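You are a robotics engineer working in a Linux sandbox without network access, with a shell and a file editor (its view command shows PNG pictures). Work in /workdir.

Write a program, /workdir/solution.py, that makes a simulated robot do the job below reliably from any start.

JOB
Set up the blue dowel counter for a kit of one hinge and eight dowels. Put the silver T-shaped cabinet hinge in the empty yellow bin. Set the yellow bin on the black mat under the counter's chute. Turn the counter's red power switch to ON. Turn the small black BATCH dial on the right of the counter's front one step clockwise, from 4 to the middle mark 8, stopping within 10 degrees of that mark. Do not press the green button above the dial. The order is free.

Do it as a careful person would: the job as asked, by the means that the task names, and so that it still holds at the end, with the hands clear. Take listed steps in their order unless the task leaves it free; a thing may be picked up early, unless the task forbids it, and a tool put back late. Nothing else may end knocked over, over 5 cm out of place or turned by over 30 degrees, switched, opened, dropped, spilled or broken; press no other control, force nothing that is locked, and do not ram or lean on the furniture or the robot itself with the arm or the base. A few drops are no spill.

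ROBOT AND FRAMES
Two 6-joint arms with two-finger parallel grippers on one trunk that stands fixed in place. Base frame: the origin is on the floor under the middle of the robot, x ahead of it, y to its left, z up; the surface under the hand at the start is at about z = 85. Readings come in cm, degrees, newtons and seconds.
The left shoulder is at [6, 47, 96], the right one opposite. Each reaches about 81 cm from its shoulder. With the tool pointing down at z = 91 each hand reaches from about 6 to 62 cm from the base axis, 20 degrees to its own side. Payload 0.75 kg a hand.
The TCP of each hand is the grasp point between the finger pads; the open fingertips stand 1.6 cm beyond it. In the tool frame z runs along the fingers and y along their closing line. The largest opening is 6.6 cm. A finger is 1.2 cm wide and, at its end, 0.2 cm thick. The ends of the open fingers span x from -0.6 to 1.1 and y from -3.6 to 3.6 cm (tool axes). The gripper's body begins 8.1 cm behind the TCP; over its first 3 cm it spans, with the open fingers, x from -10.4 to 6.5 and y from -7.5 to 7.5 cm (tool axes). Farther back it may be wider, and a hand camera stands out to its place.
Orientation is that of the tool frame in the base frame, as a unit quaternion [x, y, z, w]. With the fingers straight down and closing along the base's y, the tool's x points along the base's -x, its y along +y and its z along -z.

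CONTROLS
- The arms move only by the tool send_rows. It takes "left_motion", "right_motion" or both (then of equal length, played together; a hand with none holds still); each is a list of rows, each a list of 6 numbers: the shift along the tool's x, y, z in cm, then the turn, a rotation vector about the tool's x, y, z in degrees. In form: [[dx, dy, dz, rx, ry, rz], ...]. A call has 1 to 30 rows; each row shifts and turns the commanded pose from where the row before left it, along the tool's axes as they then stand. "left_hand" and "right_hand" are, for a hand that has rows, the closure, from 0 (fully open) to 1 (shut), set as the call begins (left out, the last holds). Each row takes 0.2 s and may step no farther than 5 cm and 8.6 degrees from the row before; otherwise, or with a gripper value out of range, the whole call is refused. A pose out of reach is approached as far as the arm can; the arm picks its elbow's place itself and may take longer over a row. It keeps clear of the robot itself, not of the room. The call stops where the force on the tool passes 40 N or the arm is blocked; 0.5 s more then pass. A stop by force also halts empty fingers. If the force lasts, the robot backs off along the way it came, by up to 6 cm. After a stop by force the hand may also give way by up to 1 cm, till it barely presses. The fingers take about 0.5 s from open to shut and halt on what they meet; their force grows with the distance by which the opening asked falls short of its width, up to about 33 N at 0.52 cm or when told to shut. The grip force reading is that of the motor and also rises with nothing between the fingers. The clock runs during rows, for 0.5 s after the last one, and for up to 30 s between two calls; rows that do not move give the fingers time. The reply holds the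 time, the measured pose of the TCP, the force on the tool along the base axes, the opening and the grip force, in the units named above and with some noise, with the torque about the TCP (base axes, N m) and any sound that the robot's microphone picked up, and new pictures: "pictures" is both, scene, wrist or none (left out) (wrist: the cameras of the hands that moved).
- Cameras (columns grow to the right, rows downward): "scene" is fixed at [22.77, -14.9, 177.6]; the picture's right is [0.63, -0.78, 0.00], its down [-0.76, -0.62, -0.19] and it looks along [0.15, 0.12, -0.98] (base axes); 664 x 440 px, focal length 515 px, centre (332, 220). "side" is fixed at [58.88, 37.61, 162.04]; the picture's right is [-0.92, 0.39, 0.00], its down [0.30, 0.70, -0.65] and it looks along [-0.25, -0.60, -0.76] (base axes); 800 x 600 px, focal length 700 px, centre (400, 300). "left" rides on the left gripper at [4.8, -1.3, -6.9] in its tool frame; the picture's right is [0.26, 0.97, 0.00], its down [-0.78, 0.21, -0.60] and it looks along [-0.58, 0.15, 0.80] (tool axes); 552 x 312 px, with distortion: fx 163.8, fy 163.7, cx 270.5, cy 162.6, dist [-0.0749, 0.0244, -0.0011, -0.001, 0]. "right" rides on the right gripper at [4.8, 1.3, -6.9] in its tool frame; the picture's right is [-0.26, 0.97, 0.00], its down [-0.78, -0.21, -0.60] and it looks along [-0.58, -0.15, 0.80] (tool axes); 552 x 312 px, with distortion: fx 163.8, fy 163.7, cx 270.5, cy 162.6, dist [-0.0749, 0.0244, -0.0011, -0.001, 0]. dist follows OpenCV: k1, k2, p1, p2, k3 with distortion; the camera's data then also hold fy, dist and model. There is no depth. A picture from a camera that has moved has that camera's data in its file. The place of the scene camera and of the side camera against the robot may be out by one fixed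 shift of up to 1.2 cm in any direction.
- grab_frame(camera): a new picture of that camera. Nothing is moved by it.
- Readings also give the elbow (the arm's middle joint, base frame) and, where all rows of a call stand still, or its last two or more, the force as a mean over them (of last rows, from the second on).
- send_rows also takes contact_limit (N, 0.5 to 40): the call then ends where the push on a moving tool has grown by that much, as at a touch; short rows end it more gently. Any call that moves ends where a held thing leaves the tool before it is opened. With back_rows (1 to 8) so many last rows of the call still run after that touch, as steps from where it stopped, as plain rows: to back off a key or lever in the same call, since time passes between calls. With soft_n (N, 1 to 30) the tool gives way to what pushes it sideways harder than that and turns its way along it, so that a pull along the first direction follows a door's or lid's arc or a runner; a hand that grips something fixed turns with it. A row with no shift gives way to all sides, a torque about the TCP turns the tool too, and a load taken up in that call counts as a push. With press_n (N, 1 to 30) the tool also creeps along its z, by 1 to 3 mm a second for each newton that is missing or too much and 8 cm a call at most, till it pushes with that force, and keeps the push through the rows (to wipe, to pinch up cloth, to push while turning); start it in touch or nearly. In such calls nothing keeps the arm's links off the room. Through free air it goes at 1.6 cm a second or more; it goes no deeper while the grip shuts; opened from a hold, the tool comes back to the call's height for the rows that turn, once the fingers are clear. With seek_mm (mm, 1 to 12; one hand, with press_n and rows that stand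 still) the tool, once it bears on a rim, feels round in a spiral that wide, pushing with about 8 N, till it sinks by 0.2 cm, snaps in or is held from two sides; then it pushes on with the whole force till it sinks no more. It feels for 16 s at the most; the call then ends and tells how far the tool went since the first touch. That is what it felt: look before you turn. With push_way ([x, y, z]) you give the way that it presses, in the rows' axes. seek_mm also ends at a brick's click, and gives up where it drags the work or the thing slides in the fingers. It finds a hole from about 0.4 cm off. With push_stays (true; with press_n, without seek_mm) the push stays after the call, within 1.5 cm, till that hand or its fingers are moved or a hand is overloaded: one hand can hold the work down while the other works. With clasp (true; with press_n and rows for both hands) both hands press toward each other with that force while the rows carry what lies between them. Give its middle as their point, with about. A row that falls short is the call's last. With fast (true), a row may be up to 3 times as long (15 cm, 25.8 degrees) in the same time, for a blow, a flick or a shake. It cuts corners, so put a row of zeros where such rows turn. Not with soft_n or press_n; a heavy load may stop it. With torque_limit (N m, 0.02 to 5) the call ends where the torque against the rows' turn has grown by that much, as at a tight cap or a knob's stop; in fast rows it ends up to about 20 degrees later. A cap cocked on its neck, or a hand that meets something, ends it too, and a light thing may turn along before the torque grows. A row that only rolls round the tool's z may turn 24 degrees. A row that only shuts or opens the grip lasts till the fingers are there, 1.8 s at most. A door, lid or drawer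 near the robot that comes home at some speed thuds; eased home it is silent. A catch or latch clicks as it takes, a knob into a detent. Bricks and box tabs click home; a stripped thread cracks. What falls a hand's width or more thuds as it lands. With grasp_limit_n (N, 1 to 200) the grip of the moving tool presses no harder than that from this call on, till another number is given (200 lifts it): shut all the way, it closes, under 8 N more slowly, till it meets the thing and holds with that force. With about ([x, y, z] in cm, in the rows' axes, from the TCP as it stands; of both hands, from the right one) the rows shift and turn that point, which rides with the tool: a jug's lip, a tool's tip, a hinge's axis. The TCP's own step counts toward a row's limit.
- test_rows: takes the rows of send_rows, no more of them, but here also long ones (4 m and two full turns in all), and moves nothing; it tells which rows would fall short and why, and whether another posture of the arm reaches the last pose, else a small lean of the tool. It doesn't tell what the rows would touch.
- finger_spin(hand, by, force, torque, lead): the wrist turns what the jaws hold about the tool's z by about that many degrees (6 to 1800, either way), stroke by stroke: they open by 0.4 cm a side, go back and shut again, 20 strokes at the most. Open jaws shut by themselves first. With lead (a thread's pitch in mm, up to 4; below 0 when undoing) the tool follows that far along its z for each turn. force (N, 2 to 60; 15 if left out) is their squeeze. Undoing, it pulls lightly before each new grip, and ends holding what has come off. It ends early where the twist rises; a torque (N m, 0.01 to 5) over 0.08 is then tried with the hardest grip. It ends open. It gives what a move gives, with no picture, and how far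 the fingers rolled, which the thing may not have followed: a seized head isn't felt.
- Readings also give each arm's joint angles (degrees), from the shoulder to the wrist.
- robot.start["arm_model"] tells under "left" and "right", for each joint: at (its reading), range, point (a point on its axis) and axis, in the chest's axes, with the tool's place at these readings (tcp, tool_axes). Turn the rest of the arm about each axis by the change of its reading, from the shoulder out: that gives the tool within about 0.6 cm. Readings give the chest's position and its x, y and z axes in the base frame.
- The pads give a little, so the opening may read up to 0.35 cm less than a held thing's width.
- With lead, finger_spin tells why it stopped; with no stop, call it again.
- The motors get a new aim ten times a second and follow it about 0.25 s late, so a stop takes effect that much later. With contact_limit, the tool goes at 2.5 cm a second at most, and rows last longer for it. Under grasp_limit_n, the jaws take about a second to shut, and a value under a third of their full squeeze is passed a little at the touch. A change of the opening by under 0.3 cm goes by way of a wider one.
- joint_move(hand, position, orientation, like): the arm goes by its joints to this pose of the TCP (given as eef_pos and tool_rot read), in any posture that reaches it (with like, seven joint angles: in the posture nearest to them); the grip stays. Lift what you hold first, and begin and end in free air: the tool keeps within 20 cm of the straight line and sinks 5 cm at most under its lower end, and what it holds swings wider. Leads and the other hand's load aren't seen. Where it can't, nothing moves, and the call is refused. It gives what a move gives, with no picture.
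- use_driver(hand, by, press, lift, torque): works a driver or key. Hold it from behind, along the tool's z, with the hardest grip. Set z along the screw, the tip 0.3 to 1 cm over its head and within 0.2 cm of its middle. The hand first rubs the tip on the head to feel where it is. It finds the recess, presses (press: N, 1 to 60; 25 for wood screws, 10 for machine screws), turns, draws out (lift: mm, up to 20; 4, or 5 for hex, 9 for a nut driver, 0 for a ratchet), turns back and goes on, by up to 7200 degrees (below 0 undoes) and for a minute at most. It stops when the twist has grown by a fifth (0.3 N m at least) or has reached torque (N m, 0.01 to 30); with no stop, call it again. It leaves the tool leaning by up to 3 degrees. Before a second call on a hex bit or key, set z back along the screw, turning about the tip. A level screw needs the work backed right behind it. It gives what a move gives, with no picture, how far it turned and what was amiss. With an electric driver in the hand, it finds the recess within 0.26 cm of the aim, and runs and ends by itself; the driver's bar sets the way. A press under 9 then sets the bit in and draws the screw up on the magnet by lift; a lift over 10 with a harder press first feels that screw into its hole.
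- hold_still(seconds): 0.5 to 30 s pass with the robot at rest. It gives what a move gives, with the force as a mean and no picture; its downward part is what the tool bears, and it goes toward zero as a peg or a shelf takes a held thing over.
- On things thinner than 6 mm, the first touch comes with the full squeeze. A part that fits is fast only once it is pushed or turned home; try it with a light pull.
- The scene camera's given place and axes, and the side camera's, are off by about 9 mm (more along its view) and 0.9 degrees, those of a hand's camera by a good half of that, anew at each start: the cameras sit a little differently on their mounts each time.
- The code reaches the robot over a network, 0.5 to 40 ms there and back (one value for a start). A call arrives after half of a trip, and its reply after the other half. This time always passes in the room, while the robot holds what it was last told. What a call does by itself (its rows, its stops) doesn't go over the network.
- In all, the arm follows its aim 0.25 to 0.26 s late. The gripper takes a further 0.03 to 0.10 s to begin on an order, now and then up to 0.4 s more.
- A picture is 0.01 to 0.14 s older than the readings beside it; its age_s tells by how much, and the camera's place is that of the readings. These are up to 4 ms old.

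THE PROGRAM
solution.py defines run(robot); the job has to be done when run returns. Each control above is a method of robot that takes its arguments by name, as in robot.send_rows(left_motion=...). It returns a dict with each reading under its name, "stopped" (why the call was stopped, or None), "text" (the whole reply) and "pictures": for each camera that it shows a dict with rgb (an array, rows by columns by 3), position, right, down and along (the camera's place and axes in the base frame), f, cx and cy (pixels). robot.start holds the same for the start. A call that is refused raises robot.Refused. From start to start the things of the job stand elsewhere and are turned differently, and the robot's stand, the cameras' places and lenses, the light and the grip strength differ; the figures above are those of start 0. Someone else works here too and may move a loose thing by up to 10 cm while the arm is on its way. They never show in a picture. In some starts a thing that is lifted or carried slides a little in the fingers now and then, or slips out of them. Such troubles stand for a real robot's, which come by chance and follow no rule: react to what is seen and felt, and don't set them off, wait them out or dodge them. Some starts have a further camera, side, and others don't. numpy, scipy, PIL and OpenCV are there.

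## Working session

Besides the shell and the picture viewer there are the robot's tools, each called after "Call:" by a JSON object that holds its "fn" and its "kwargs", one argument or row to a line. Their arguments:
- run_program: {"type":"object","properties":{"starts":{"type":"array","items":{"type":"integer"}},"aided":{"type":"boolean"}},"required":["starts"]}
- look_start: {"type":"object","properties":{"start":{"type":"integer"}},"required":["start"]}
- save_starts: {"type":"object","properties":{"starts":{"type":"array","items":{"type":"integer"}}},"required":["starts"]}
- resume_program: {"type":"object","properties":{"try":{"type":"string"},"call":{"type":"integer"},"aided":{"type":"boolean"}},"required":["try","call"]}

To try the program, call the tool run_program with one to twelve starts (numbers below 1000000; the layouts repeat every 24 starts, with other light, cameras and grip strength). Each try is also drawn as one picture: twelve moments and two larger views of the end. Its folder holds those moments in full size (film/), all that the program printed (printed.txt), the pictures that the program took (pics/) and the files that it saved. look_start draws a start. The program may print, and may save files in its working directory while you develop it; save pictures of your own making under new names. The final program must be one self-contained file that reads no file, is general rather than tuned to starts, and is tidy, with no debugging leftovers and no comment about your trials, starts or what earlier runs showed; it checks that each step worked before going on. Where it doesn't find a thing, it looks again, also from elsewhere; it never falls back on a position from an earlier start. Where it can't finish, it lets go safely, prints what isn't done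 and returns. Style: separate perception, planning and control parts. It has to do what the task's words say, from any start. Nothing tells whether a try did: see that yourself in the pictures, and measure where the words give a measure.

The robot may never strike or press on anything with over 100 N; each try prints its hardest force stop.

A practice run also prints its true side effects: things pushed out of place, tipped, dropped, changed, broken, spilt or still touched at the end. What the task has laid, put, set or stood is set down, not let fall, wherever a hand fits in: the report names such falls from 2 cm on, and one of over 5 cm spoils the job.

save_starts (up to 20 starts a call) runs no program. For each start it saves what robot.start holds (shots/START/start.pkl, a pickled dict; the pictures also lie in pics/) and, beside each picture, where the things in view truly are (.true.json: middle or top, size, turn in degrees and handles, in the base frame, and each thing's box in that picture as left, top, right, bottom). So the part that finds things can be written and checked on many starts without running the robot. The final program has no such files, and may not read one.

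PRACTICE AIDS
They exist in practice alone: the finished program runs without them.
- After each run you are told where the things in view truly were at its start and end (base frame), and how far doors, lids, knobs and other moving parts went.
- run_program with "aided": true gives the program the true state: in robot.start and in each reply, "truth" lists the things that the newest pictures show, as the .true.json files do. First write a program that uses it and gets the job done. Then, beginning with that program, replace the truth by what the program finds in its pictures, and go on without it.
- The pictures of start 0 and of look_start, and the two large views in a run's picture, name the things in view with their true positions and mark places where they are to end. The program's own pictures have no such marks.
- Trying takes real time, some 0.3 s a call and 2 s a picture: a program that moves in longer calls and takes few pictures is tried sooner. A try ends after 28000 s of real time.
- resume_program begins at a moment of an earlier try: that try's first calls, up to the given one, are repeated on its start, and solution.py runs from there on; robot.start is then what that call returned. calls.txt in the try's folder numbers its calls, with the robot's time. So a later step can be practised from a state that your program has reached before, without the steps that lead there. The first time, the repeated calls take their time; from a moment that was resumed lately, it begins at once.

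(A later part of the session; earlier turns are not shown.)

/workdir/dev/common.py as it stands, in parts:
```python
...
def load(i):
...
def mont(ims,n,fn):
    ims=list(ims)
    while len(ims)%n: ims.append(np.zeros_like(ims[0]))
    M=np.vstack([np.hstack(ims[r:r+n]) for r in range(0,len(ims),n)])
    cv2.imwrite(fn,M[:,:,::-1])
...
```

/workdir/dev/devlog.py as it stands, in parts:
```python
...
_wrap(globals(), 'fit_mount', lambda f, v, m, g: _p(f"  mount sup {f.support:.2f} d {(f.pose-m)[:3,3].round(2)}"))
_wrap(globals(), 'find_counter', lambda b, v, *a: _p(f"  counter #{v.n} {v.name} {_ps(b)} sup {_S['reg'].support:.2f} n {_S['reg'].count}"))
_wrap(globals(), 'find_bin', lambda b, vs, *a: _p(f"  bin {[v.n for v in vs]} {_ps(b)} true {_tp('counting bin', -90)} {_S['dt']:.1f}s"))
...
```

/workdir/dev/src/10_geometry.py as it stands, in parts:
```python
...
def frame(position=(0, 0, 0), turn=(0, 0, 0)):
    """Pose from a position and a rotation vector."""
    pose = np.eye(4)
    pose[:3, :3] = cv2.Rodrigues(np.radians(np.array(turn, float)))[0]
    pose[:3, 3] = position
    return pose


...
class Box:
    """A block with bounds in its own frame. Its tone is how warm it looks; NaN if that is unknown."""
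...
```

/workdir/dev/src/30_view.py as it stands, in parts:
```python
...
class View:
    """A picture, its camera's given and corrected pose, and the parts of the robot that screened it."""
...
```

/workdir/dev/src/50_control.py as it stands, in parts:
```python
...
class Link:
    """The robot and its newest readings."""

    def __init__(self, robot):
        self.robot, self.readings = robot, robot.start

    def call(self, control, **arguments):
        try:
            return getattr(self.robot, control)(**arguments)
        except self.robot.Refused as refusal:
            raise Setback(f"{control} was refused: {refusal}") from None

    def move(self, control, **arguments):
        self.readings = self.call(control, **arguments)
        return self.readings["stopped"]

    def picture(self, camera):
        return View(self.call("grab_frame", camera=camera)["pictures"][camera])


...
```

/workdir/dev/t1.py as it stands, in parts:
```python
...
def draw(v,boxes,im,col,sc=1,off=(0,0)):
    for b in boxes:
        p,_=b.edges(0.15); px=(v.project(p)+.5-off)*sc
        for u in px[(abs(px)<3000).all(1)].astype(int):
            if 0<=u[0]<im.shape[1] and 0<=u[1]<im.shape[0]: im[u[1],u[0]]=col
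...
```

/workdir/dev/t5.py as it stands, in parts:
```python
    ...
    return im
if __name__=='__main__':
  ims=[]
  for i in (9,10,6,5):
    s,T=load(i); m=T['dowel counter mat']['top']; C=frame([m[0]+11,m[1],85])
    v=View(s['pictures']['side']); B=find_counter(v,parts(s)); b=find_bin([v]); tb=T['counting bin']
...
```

```bash
cd /workdir/runs/005_start4; cat printed.txt; cut -c1-190 dev.txt
```

```text
   t5 l swing 2 to [-20. -30. 100.  -1.  95.   0.] at [ 28.1  55.1 116. ] dq [-0.4  0.   0.2  0.6 -0.1 -0.5]
   t11 r swing 2 to [-20. -30. 100.   0.  95.  -0.] at [ 28.  -54.9 116.1] dq [-0.3  0.3  0.   0.   0.   0.3]
  counter #2 scene [-62.79  -0.01 -85.  ] -1 sup 0.99 n 289
  counter #3 side [-60.23  -0.02 -85.  ] 1 sup 1.00 n 127
  bin [4, 5] [-17.49  24.47  -0.  ] -174 true [-16.7  24.    2.5] -174 0.9s
  hinge [-18.8  -5.2   0.8] 6 sc 0.70 true [-18.6  -5.    1.5] 5 0.5s
 plan the batch dial ('right', -1, array([0., 0., 8.]))
   t15 r swing 1 to [-20. -30. 100.   0.  70.   0.] at [-28.1 -58.   34.6] dq [ 0.3 -0.3 -0.1 -0.4 -0.5 -0.2]
   t17 r swing 1 to [-20. -30. 100.  -0.  31.  -1.] at [-21.7 -60.4  46.4] dq [-0.1 -0.1  0.2  0.3 -0.3  0.6]
   t19 r swing 1 to [ 10. -30. 100.  -0.  60.   0.] at [-24.  -41.7  37.4] dq [ 0.2  0.   0.   0.2  0.1 -0.3]
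  mount sup 0.77 d [ 0.52 -0.07 -0.35]
   t22 r swing 1 to [ 57.  22.  65. -22.  66.  41.] at [-21.   -4.3  22.1] dq [-0.2  0.1  0.1  0.2 -0.2 -0.4]
  look #9 r sup 0.83 n 288 surprise 2.13 9.3 ok True left [0.23 0.93] st [ 2.  -0.8  0.   0.2 -1.4 -0.  -0.1  5.7 -0.3  3.9]
   t25 r swing 1 to [ 57.  22.  65. -22.  66. -20.] at [-19.   -4.9  21.6] dq [ 0.  -0.1  0.3 -0.2  0.   0.3]
  look #10 r sup 0.86 n 292 surprise 0.45 1.0 ok True left [0.27 0.7 ] st [ 2.2 -0.7  0.   0.2 -1.4 -0.  -0.1  6.  -0.1  3.8]
   r grip 6.6 gap 6.6 f 0.1 F [-2.5, -2.5, 1.6]
   t32 r swing 2 to [ 58.  24. 113.  51. -63. -99.] at [-13.8 -13.2  14.1] dq [-0.1  0.2 -0.2 -0.1  0.1 -0.2]
  look #11 r sup 0.81 n 169 surprise 0.49 1.8 ok True left [0.08 0.47] st [ 2.2 -0.6  0.1  0.1 -1.9 -0.1 -0.2  6.8 -0.2  3.1]
   t34 r follow 4 at [ -7.7 -12.6  14.1] err [ 0.11 -0.2   0.06] 0.3 dq [ 0.3  0.2 -0.1  0.1 -0.2  0.3] F [-10.6, -10.7, 2.8] trim [ 0.2  0.1 -0.1  0.  -0.1  0.2]
  look #12 r sup 0.75 n 124 surprise 0.15 0.5 ok True left [0.05 0.42] st [ 2.2 -0.6  0.1  0.1 -1.9 -0.1 -0.2  6.8 -0.1  3.2]
  knob #12 the batch dial -58.0
   r grip 3 gap 2.99 f 0.1 F [-7.8, -8.5, 3.1]
   t37 r follow 4 at [ -5.3 -12.   14. ] err [0.02 0.01 0.02] 0.3 dq [ 0.   0.  -0.   0.1 -0.1 -0.4] F [-10.7, -11.6, 2.0] trim [ 0.2  0.1 -0.1  0.1 -0.2 -0.1]
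   t38 r follow 5 at [ -3.  -11.5  14. ] err [-0.18  0.15  0.05] 0.5 dq [-0.3 -0.1  0.  -0.2  0.6  0.4] F [-11.8, -11.6, 2.2] trim [-0.   0.1 -0.1 -0.   0.2  0.2]
   t39 r follow 1 at [ -2.8 -11.6  14.3] err [-0.    0.02  0.28] 0.3 dq [-0.   0.2  0.1 -0.2 -0.   0. ] F [1.3, 4.2, -7.6] trim [-0.1  0.2  0.  -0.2  0.2  0.2]
   t40 r follow 1 at [ -2.8 -11.9  13.4] err [ 0.05 -0.22 -0.56] 0.5 dq [ 0.3 -0.3 -0.5  0.5 -0.  -0.5] F [1.3, 1.4, 3.1] trim [ 0.1  0.  -0.3  0.2  0.2 -0.1]
   t42 r follow 1 at [ -2.9 -11.5  14. ] err [-0.06  0.12 -0.  ] 0.5 dq [-0.1  0.1  0.1 -0.6 -0.4  0.2] F [-0.7, -3.2, -8.7] trim [ 0.   0.1 -0.2 -0.2 -0.1  0.1]
  look #13 r sup 0.76 n 76 surprise 0.11 0.3 ok True left [0.06 0.21] st [ 2.2 -0.6  0.1  0.1 -1.9 -0.1 -0.2  6.8 -0.1  3.1]
   r grip 0 gap 1.06 f 30.4 F [1.5, 0.3, -2.8]
   !! send_rows None ['t: 46.5', 'heard: click']
   t46 r follow 15 at [ -2.7 -11.8  14.2] err [ 0.1  -0.1   0.24] 0.6 dq [ 0.  -0.   0.3 -0.3  0.4  0.4] F [-5.1, -2.4, 3.1] trim [ 0.   0.1 -0.2 -0.2 -0.1  0.1]
  look #14 r sup 0.69 n 47 surprise 0.14 0.4 ok True left [0.02 0.44] st [ 2.3 -0.5  0.1  0.1 -1.9 -0.2 -0.1  6.8 -0.   3.1]
   r grip 3 gap 3.01 f 0.1 F [-2.2, 0.4, 2.3]
   t50 r follow 7 at [ -7.7 -12.2  14.2] err [0.12 0.19 0.24] 0.5 dq [-0.1 -0.2  0.6  0.   0.2  0.5] F [10.5, 12.0, -6.4] trim [-0.  -0.   0.2 -0.2 -0.   0.5]
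   r grip 6.6 gap 6.6 f 0.1 F [8.9, 10.1, -7.6]
  look #17 r sup 0.82 n 97 surprise 0.06 0.2 ok True left [0.02 0.11] st [ 2.3 -0.5  0.1  0.1 -1.9 -0.2 -0.1  6.8  0.   3.1]
  knob #17 the batch dial -0.5
   t53 r follow 4 at [-13.6 -13.4  13.9] err [ 0.09 -0.19 -0.14] 0.4 dq [ 0.3  0.1 -0.4  0.5 -0.2 -0.8] F [9.5, 11.5, -6.9] trim [ 0.2  0.  -0.1  0.1 -0.2 -0.1]
   t61 r swing 2 to [-20. -30. 100.   0.  95.  -1.] at [-32.2 -54.3  31.3] dq [ 0.  -0.2  0.1 -0.2  0.2  0.6]
  bin [18, 19] [-17.49  24.47  -0.  ] -174 true [-16.7  24.    2.5] -174 1.3s
  hinge [-18.8  -5.2   0.8] 6 sc 0.70 true [-18.6  -5.    1.5] 5 0.7s
 plan hinge left cost 2.9 z [ 0.52 -0.18 -0.83] y [ 0.11 -0.96  0.28] goal [-19.37  24.26   0.3 ] 6 1.5s
   t66 l swing 1 to [-20. -30. 100.   1.  70.  -1.] at [-26.9  57.3  34.8] dq [ 0.3 -0.2  0.1 -0.6 -0.4  0.6]
   t67 l swing 1 to [-20. -30. 100.  -0.  31.   0.] at [-20.6  59.6  46.4] dq [ 0.   0.   0.1  0.1 -0.2 -0.1]
   t69 l swing 1 to [ 10. -30. 100.   0.  60.  -0.] at [-23.1  40.7  37.2] dq [ 0.  -0.2 -0.1 -0.2  0.2  0.3]
  mount sup 0.84 d [-0.46 -0.18  0.35]
   t73 l swing 1 to [ 57.  20.  67. -23.  65.  42.] at [-21.    4.3  22.1] dq [-0.1  0.1 -0.1  0.  -0.1 -0.4]
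  look #23 l sup 0.91 n 347 surprise 1.79 2.9 ok True left [0.07 0.19] st [ 0.6  0.1 -0.   0.  -0.6 -0.  -0.1 -1.7 -1.9  0.2]
   t75 l swing 1 to [ 57.  20.  67. -22.  65. 102.] at [-19.1   4.5  22.6] dq [ 0.2  0.   0.1 -0.5 -0.2  0.2]
  look #24 l sup 0.99 n 316 surprise 0.56 1.0 ok True left [0.15 0.41] st [ 0.9 -0.3 -0.   0.  -0.5  0.  -0.1 -1.7 -1.5  0.4]
   l grip 4.4 gap 4.39 f 0.1 F [-1.6, 1.2, 5.0]
   t85 l swing 2 to [ 63.  40.  63. -26.  56. -95.] at [-20.7  -3.9   6.7] dq [ 0.1  0.1  0.  -0.1 -0.2  0.4]
  look #25 l sup 1.00 n 29  st [ 0.9 -0.3 -0.   0.  -0.5  0.  -0.1 -1.7 -1.5  0.4]
  bin [25, 26, 27] [-17.49  24.48  -0.  ] -174 true [-16.7  24.    2.5] -174 1.6s
  hinge [-18.6  -4.8   0.8] 5 sc 0.63 true [-18.6  -5.    1.5] 5 0.8s
   t89 l follow 4 at [-19.   -3.9   4.7] err [0.16 0.09 0.25] 0.4 dq [ 0.3  0.2  0.1 -0.6 -0.   0.5] F [-12.1, 19.7, 0.3] trim [ 0.2  0.2  0.1 -0.4 -0.   0.4]
   t90 l follow 1 at [-19.1  -4.1   4.4] err [ 0.02 -0.07 -0.05] 0.3 dq [-0.1 -0.2  0.1  0.4  0.1 -0.5] F [1.2, -1.5, 5.4] trim [ 0.1  0.   0.2 -0.1  0.   0. ]
   t91 l follow 3 at [-18.6  -4.4   3.3] err [-0.17 -0.1  -0.03] 0.3 dq [-0.2  0.1 -0.3  0.4  0.2 -0.3] F [-12.6, 20.9, 0.2] trim [-0.   0.1 -0.   0.2  0.1 -0.2]
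   t92 l follow 2 at [-18.   -4.4   2.9] err [0.07 0.   0.06] 0.2 dq [ 0.1  0.   0.2 -0.4 -0.   0.5] F [-13.3, 21.2, 1.0] trim [ 0.1  0.1  0.1 -0.1  0.1  0.1]
  look #28 l sup 1.00 n 13  st [ 0.9 -0.3 -0.   0.  -0.5  0.  -0.1 -1.7 -1.5  0.4]
   l grip 0 gap 1.7 f 30.7 F [-8.6, 13.3, 2.9]
   t95 l follow 2 at [-17.9  -4.3   4.1] err [0.16 0.1  0.06] 0.5 dq [ 0.  -0.1  0.2  0.5 -0.2 -0.4] F [0.2, 0.8, -9.2] trim [ 0.1  0.1  0.2  0.3 -0.  -0.2]
  look #29 l sup 0.91 n 10  st [ 0.9 -0.3 -0.   0.  -0.5  0.  -0.1 -1.7 -1.5  0.4]
   t102 l follow 28 at [-19.   24.1   8.8] err [-0.12 -0.17 -0.07] 0.4 dq [-0.2 -0.1  0.2 -0.5 -0.2  0.1] F [11.6, -11.6, -2.1] trim [-0.  -0.1  0.3 -0.1 -0.2 -0.1]
   t102 l follow 1 at [-18.9  24.5   8.8] err [-0.03  0.22 -0.11] 0.2 dq [ 0.1  0.2 -0.5  0.4  0.3 -0.3] F [12.1, -12.1, -1.2] trim [ 0.1  0.1 -0.   0.2 -0.  -0.3]
   t103 l follow 1 at [-19.   24.3   8.5] err [-0.11 -0.01 -0.34] 0.4 dq [-0.1 -0.2 -0.3  0.   0.3 -0. ] F [-10.2, 9.9, -3.8] trim [ 0.  -0.1 -0.2  0.2  0.2 -0.3]
   t104 l follow 1 at [-18.9  24.3   8.9] err [-0.09 -0.06  0.03] 0.3 dq [-0.1  0.1  0.1 -0.4 -0.2  0.2] F [-0.5, 0.4, -10.2] trim [-0.  -0.1 -0.2 -0.1  0.  -0.2]
  look #30 l sup 0.64 n 37  st [ 0.9 -0.3 -0.   0.  -0.5  0.  -0.1 -1.7 -1.5  0.4]
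   t107 l follow 8 at [-18.8  24.2   3.2] err [ 0.   -0.07  0.01] 0.3 dq [-0.1  0.  -0.1  0.2  0.2 -0.2] F [3.0, -3.0, 6.0] trim [-0.1 -0.1 -0.2  0.1  0.2 -0.3]
   t108 l follow 3 at [-18.6  24.2   2.8] err [ 0.2  -0.13  0.49] 0.6 dq [ 0.   0.4  0.4 -0.  -0.1  0.4] F [-3.7, 1.7, 11.7] trim [-0.1 -0.1 -0.2  0.1  0.2 -0.3]
  look #33 l sup 0.00 n 0  st [ 0.9 -0.3 -0.   0.  -0.5  0.  -0.1 -1.7 -1.5  0.4]
   l grip 3.2 gap 3.2 f 0.1 F [-0.7, -0.4, -0.1]
   t112 l follow 5 at [-21.   23.9   6.4] err [ 0.12 -0.2   0.19] 0.7 dq [-0.2  0.1  0.1  0.5  0.3 -0.8] F [9.3, -9.1, -4.9] trim [-0.2 -0.  -0.1  0.4  0.4 -0.9]
  look #34 l sup 0.96 n 26  st [ 0.9 -0.3 -0.   0.  -0.5  0.  -0.1 -1.7 -1.5  0.4]
  bin [34, 35, 36] [-16.92  24.29  -0.  ] -175 true [-16.7  24.    2.5] -174 1.6s
  hinge [-19.   24.2   0.3] 5 sc 0.57 true [-19.1  23.9   1.1] 6 0.8s
   t124 l swing 2 to [-20. -30. 100.   0.  95.  -1.] at [-33.1  55.2  31. ] dq [-0.2 -0.1  0.2 -0.3 -0.4  1.1]
  bin [37, 38] [-17.48  24.47  -0.  ] -173 true [-16.7  24.    2.5] -174 1.4s
  hinge [-19.2  24.    0.3] 6 sc 0.42 true [-19.1  23.9   1.1] 6 0.7s
 plan bin left cost 1.8 z [ 0.64  0.07 -0.77] y [ 0.11 -0.99 -0.  ] goal [-11.2   0.    0.8] 180 0.7s
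   l grip 3.4 gap 3.38 f 0.1 F [-1.0, 1.1, -2.9]
   t136 l swing 2 to [ 43.  -9. 135. -51.  40. -93.] at [-24.2  30.8   8.4] dq [-0.2  0.1 -0.  -0.4 -0.7  0.8]
  look #39 l sup 0.77 n 33  st [ 0.9 -0.3 -0.   0.  -0.5  0.  -0.1 -1.7 -1.5  0.4]
  bin [39, 40, 41] [-16.88  24.2   -0.  ] -174 true [-16.7  24.    2.5] -174 1.7s
  hinge [-19.2  24.    0.3] 6 sc 0.54 true [-19.1  23.9   1.1] 6 0.8s
   t140 l follow 4 at [-21.7  30.8   6.7] err [0.04 0.15 0.19] 0.7 dq [ 0.   0.1  0.5 -1.  -1.   1.3] F [-9.4, 5.7, 1.5] trim [-0.2  0.   0.2 -0.2 -0.3 -0.2]
   t141 l follow 1 at [-21.5  30.5   6.7] err [ 0.22 -0.11  0.2 ] 0.4 dq [ 0.1 -0.   0.4  0.1  0.1  0.3] F [0.4, -2.0, 6.9] trim [-0.1  0.   0.4 -0.1 -0.2  0. ]
   t142 l follow 1 at [-21.8  30.7   6.4] err [-0.05  0.07 -0.13] 0.8 dq [ 0.1 -0.1  0.1 -0.7 -0.1 -0. ] F [1.6, -1.4, 3.7] trim [-0.  -0.1  0.5 -0.6 -0.2  0. ]
   t143 l follow 1 at [-21.8  30.7   6.4] err [-0.01  0.08 -0.03] 0.2 dq [ 0.1  0.1 -0.2  0.4  0.2 -0.2] F [9.1, -10.8, -2.9] trim [ 0.  -0.   0.3 -0.3 -0.1 -0.1]
   t146 l follow 7 at [-19.5  30.9   3.3] err [-0.24  0.07 -0.24] 0.5 dq [-0.1  0.  -0.6  0.6  0.3 -0.4] F [-10.3, 6.0, 3.8] trim [ 0.   0.  -0.1  0.1  0.1 -0.4]
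   t147 l follow 2 at [-18.9  31.    3. ] err [-0.01  0.04 -0.03] 0.3 dq [-0.1 -0.  -0.2  1.1 -0.  -1.2] F [-10.1, 5.0, 3.2] trim [-0.  -0.  -0.3  0.8  0.1 -1.1]
  look #42 l sup 0.00 n 0  st [ 0.9 -0.3 -0.   0.  -0.5  0.  -0.1 -1.7 -1.5  0.4]
   l grip 0 gap 0.23 f 31.1 F [-8.5, 5.7, 2.9]
   t149 l follow 2 at [-18.9  31.    4. ] err [-0.03  0.09 -0.2 ] 0.8 dq [ 0.1 -0.3  0.2 -1.  -0.2  1.4] F [-1.2, 2.1, -13.0] trim [ 0.  -0.2 -0.1  0.1  0.  -0.4]
  look #43 l sup 0.00 n 0  st [ 0.9 -0.3 -0.   0.  -0.5  0.  -0.1 -1.7 -1.5  0.4]
   t155 l follow 25 at [-12.5   6.9   6.4] err [-0.02  0.02 -0.02] 0.5 dq [ 0.1  0.1 -0.2 -0.2  0.2  0.6] F [-11.9, 18.4, -3.0] trim [ 0.1 -0.1 -0.3 -0.   0.2 -0.1]
  look #44 l sup 0.34 n 20  st [ 0.9 -0.3 -0.   0.  -0.5  0.  -0.1 -1.7 -1.5  0.4]
   t157 l follow 3 at [-12.6   6.9   4.7] err [-0.11 -0.01  0.05] 0.5 dq [-0.1  0.1 -0.1  0.  -0.2  0.3] F [3.3, -3.7, 4.2] trim [-0.  -0.1 -0.3 -0.   0.   0.2]
   t158 l follow 3 at [-12.5   6.8   3.8] err [-0.02 -0.13  0.07] 0.2 dq [-0.1 -0.   0.1  0.2 -0.  -0.3] F [2.4, -3.3, 5.5] trim [-0.  -0.1 -0.3 -0.   0.   0.2]
  look #47 l sup 0.23 n 19  st [ 0.9 -0.3 -0.   0.  -0.5  0.  -0.1 -1.7 -1.5  0.4]
   l grip 2.4 gap 2.44 f 0.1 F [0.6, -1.7, 0.3]
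   t163 l follow 8 at [-16.9   6.8   9.6] err [ 0.06 -0.07  0.4 ] 0.7 dq [ 0.   0.3  0.2  0.   0.  -0.3] F [13.4, -17.2, -1.9] trim [ 0.   0.2 -0.2 -0.   0.1 -0.1]
  look #48 l sup 0.88 n 37  st [ 0.9 -0.3 -0.   0.  -0.5  0.  -0.1 -1.7 -1.5  0.4]
  bin [48, 49, 50] [-11.12  -0.07   0.8 ] -180 true [-11.2  -0.3   3.3] -180 1.5s
  hinge [-13.4  -0.4   1.1] 4 sc 0.51 true [-13.5  -0.2   1.9] 1 0.7s
   t172 l swing 2 to [-20. -30. 100.  -0.  95.  -0.] at [-33.   55.3  30.9] dq [-0.5 -0.4  0.2  0.3 -0.2  0.1]
 plan the power switch ('left', -1, array([ 0.,  0., -8.]))
   l grip 6.6 gap 6.6 f 0.0 F [-1.7, 0.6, -2.4]
   t181 l swing 1 to [ 54.  24. 114.  56. -61.  11.] at [-13.6  13.2  13.9] dq [ 0.1 -0.1  0.2 -0.  -0.3  0. ]
  look #51 l sup 0.80 n 119 surprise 0.41 1.3 ok True left [0.3  1.19] st [ 1.1 -0.2 -0.  -0.1 -0.3 -0.  -0.2 -1.5 -1.2  0.5]
   t183 l follow 4 at [-7.7 12.3 14.1] err [ 0.08 -0.06  0.15] 0.4 dq [-0.   0.1  0.3 -0.4 -0.3  0.2] F [-10.6, 10.9, 3.2] trim [ 0.   0.2  0.  -0.3 -0.2  0.1]
  look #52 l sup 0.90 n 104 surprise 0.23 0.2 ok True left [0.08 0.18] st [ 1.1 -0.2 -0.  -0.1 -0.2  0.  -0.2 -1.6 -1.3  0.6]
  knob #52 the power switch -44.5
   l grip 3 gap 2.99 f 0.0 F [-9.9, 11.3, 3.4]
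   t186 l follow 4 at [-5.3 12.  13.8] err [-0.02 -0.03 -0.21] 0.4 dq [ 0.1 -0.2 -0.2  0.6  0.  -0.5] F [-11.0, 11.9, 3.7] trim [ 0.1  0.1 -0.1  0.1 -0.2 -0.3]
   t186 l follow 1 at [-5.3 12.  13.9] err [-0.02  0.02 -0.08] 0.3 dq [ 0.1  0.  -0.2  0.3 -0.1 -0.1] F [-1.7, 0.9, -6.1] trim [ 0.1  0.1 -0.3  0.4 -0.2 -0.3]
   t188 l follow 5 at [-2.8 11.6 14.2] err [ 0.01 -0.07  0.15] 0.4 dq [-0.1 -0.1  0.2 -0.   0.3  0. ] F [-13.0, 11.6, 3.6] trim [ 0.   0.1 -0.1  0.3 -0.1 -0.3]
   t189 l follow 1 at [-2.9 11.6 13.9] err [-0.01 -0.07 -0.14] 0.2 dq [-0.1 -0.2  0.1 -0.2 -0.   0.2] F [3.1, -4.1, 3.8] trim [-0.  -0.  -0.   0.2 -0.1 -0.2]
   t190 l follow 1 at [-2.9 11.6 13.8] err [-0.02 -0.09 -0.17] 0.2 dq [-0.1 -0.2  0.1 -0.2 -0.1  0.1] F [7.2, -6.9, -6.1] trim [-0.1 -0.1  0.1  0.  -0.2 -0.1]
   t191 l follow 1 at [-2.8 11.7 13.8] err [ 0.05  0.02 -0.18] 0.3 dq [ 0.  -0.2  0.1 -0.3 -0.1  0.1] F [10.7, -10.8, -7.1] trim [-0.1 -0.3  0.1 -0.2 -0.3 -0. ]
   t192 l follow 1 at [-2.9 11.7 14.2] err [-0.1   0.07  0.16] 0.2 dq [ 0.   0.3 -0.4  0.3  0.1 -0.2] F [14.9, -13.1, -5.9] trim [-0.1 -0.  -0.1  0.  -0.2 -0.1]
  look #53 l sup 0.98 n 46 surprise 0.04 0.3 ok True left [0.03 0.24] st [ 1.1 -0.2 -0.  -0.1 -0.3  0.  -0.2 -1.6 -1.3  0.6]
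   l grip 0 gap 1.08 f 31.1 F [11.1, -9.8, -2.0]
   !! send_rows None ['t: 198.8', 'heard: click']
   t199 l follow 23 at [-2.9 11.6 14.1] err [-0.1  -0.08  0.06] 0.2 dq [-0.2  0.   0.1 -0.6  0.2  0.5] F [-13.9, 12.2, 2.5] trim [-0.1 -0.  -0.1  0.  -0.2 -0.1]
  look #54 l sup 1.00 n 38  st [ 1.1 -0.2 -0.  -0.1 -0.3  0.  -0.2 -1.6 -1.3  0.6]
   l grip 3 gap 2.99 f 0.0 F [1.9, -1.8, -0.1]
   t203 l follow 7 at [-7.7 12.6 14. ] err [ 0.04  0.24 -0.02] 0.6 dq [ 0.1 -0.1 -0.1 -0.3  0.5  0.2] F [10.7, -9.8, -8.1] trim [-0.  -0.1 -0.2 -0.2  0.2  0. ]
   l grip 6.6 gap 6.58 f 0.0 F [-1.7, 2.3, -0.1]
  look #57 l sup 0.98 n 137 surprise 0.14 0.9 ok True left [0.09 0.73] st [ 1.1 -0.2 -0.  -0.1 -0.2 -0.  -0.1 -1.7 -1.3  0.8]
  knob #57 the power switch 44.5
   t207 l follow 4 at [-14.   13.1  14. ] err [-0.26 -0.12  0.02] 0.3 dq [-0.3  0.2 -0.3  0.1  0.1 -0.2] F [9.8, -12.4, -7.7] trim [-0.2  0.  -0.4 -0.1  0.2 -0.1]
   t213 l swing 1 to [-20. -30. 100.   0.  95.  -0.] at [-32.6  55.6  31.3] dq [ 0.3 -0.2  0.4 -0.1  0.2  0.2]
cpu 28.168057629
```

View /workdir/runs/005_start4/film.png

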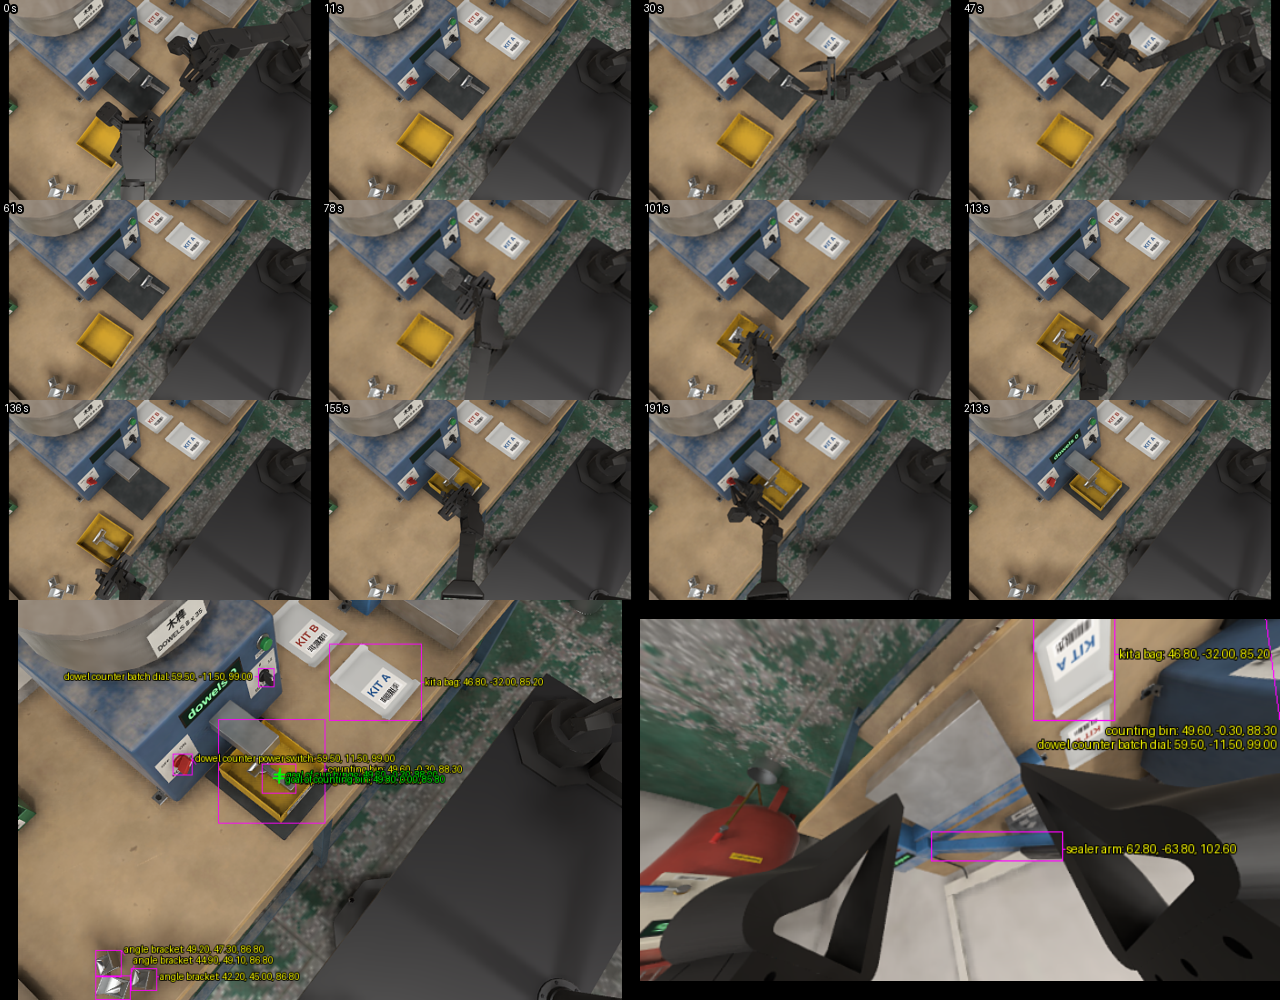

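```bash
cd /workdir/dev; cat > vw.py <<'EOF'
from t5 import *
np.set_printoptions(suppress=True,linewidth=200)
def views(run):
    out=[]
    for n,d in enumerate(pickle.load(open(glob.glob(f'/workdir/runs/{run}/views.pkl')[0],'rb'))):
        g=d['given']; v=View(dict(rgb=d['rgb'],position=g[:3,3],right=g[:3,0],down=g[:3,1],along=g[:3,2],f=d['focal'][0],fy=d['focal'][1],cx=d['centre'][0]+.5,cy=d['centre'][1]+.5,dist=d['lens']))
        v.pose=d['pose']; v.name=d['name']; v.n=n; v.readings=d['readings']; v.truth=d['truth']; v.screens=[Box(*b,pose=p) for b,p in d['screens']]; out.append(v)
    return out
def tp(v,name):
    m=v.truth['dowel counter mat']['top']; t=v.truth[name]; c=np.array(t['centre'])-[m[0]+11,m[1],85]
    return frame(c-[0,0,2.5],(0,0,t['yaw']-90)) if 'bin' in name else frame(c-[0,0,.7],(0,0,t['yaw']+180))
def show(v,sets=(),size=(552,312)):
    im=np.ascontiguousarray(v.rgb.astype(np.uint8))
    for b,c in sets: draw(v,b,im,c)
    im=cv2.resize(im,size); cv2.putText(im,f'{v.n} {v.name}',(4,16),0,.55,(255,0,255),2); return im
if __name__=='__main__':
    ims=[]
    for a in sys.argv[1:]:
        if not a.isdigit(): V=views(a)
        else: ims.append(show(V[int(a)]))
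    mont(ims,3,'m0.jpg')
EOF
python vw.py 005_start4 12 13 14 25 28 29 30 33 34 39 42 44
```

```text
(no output)
```

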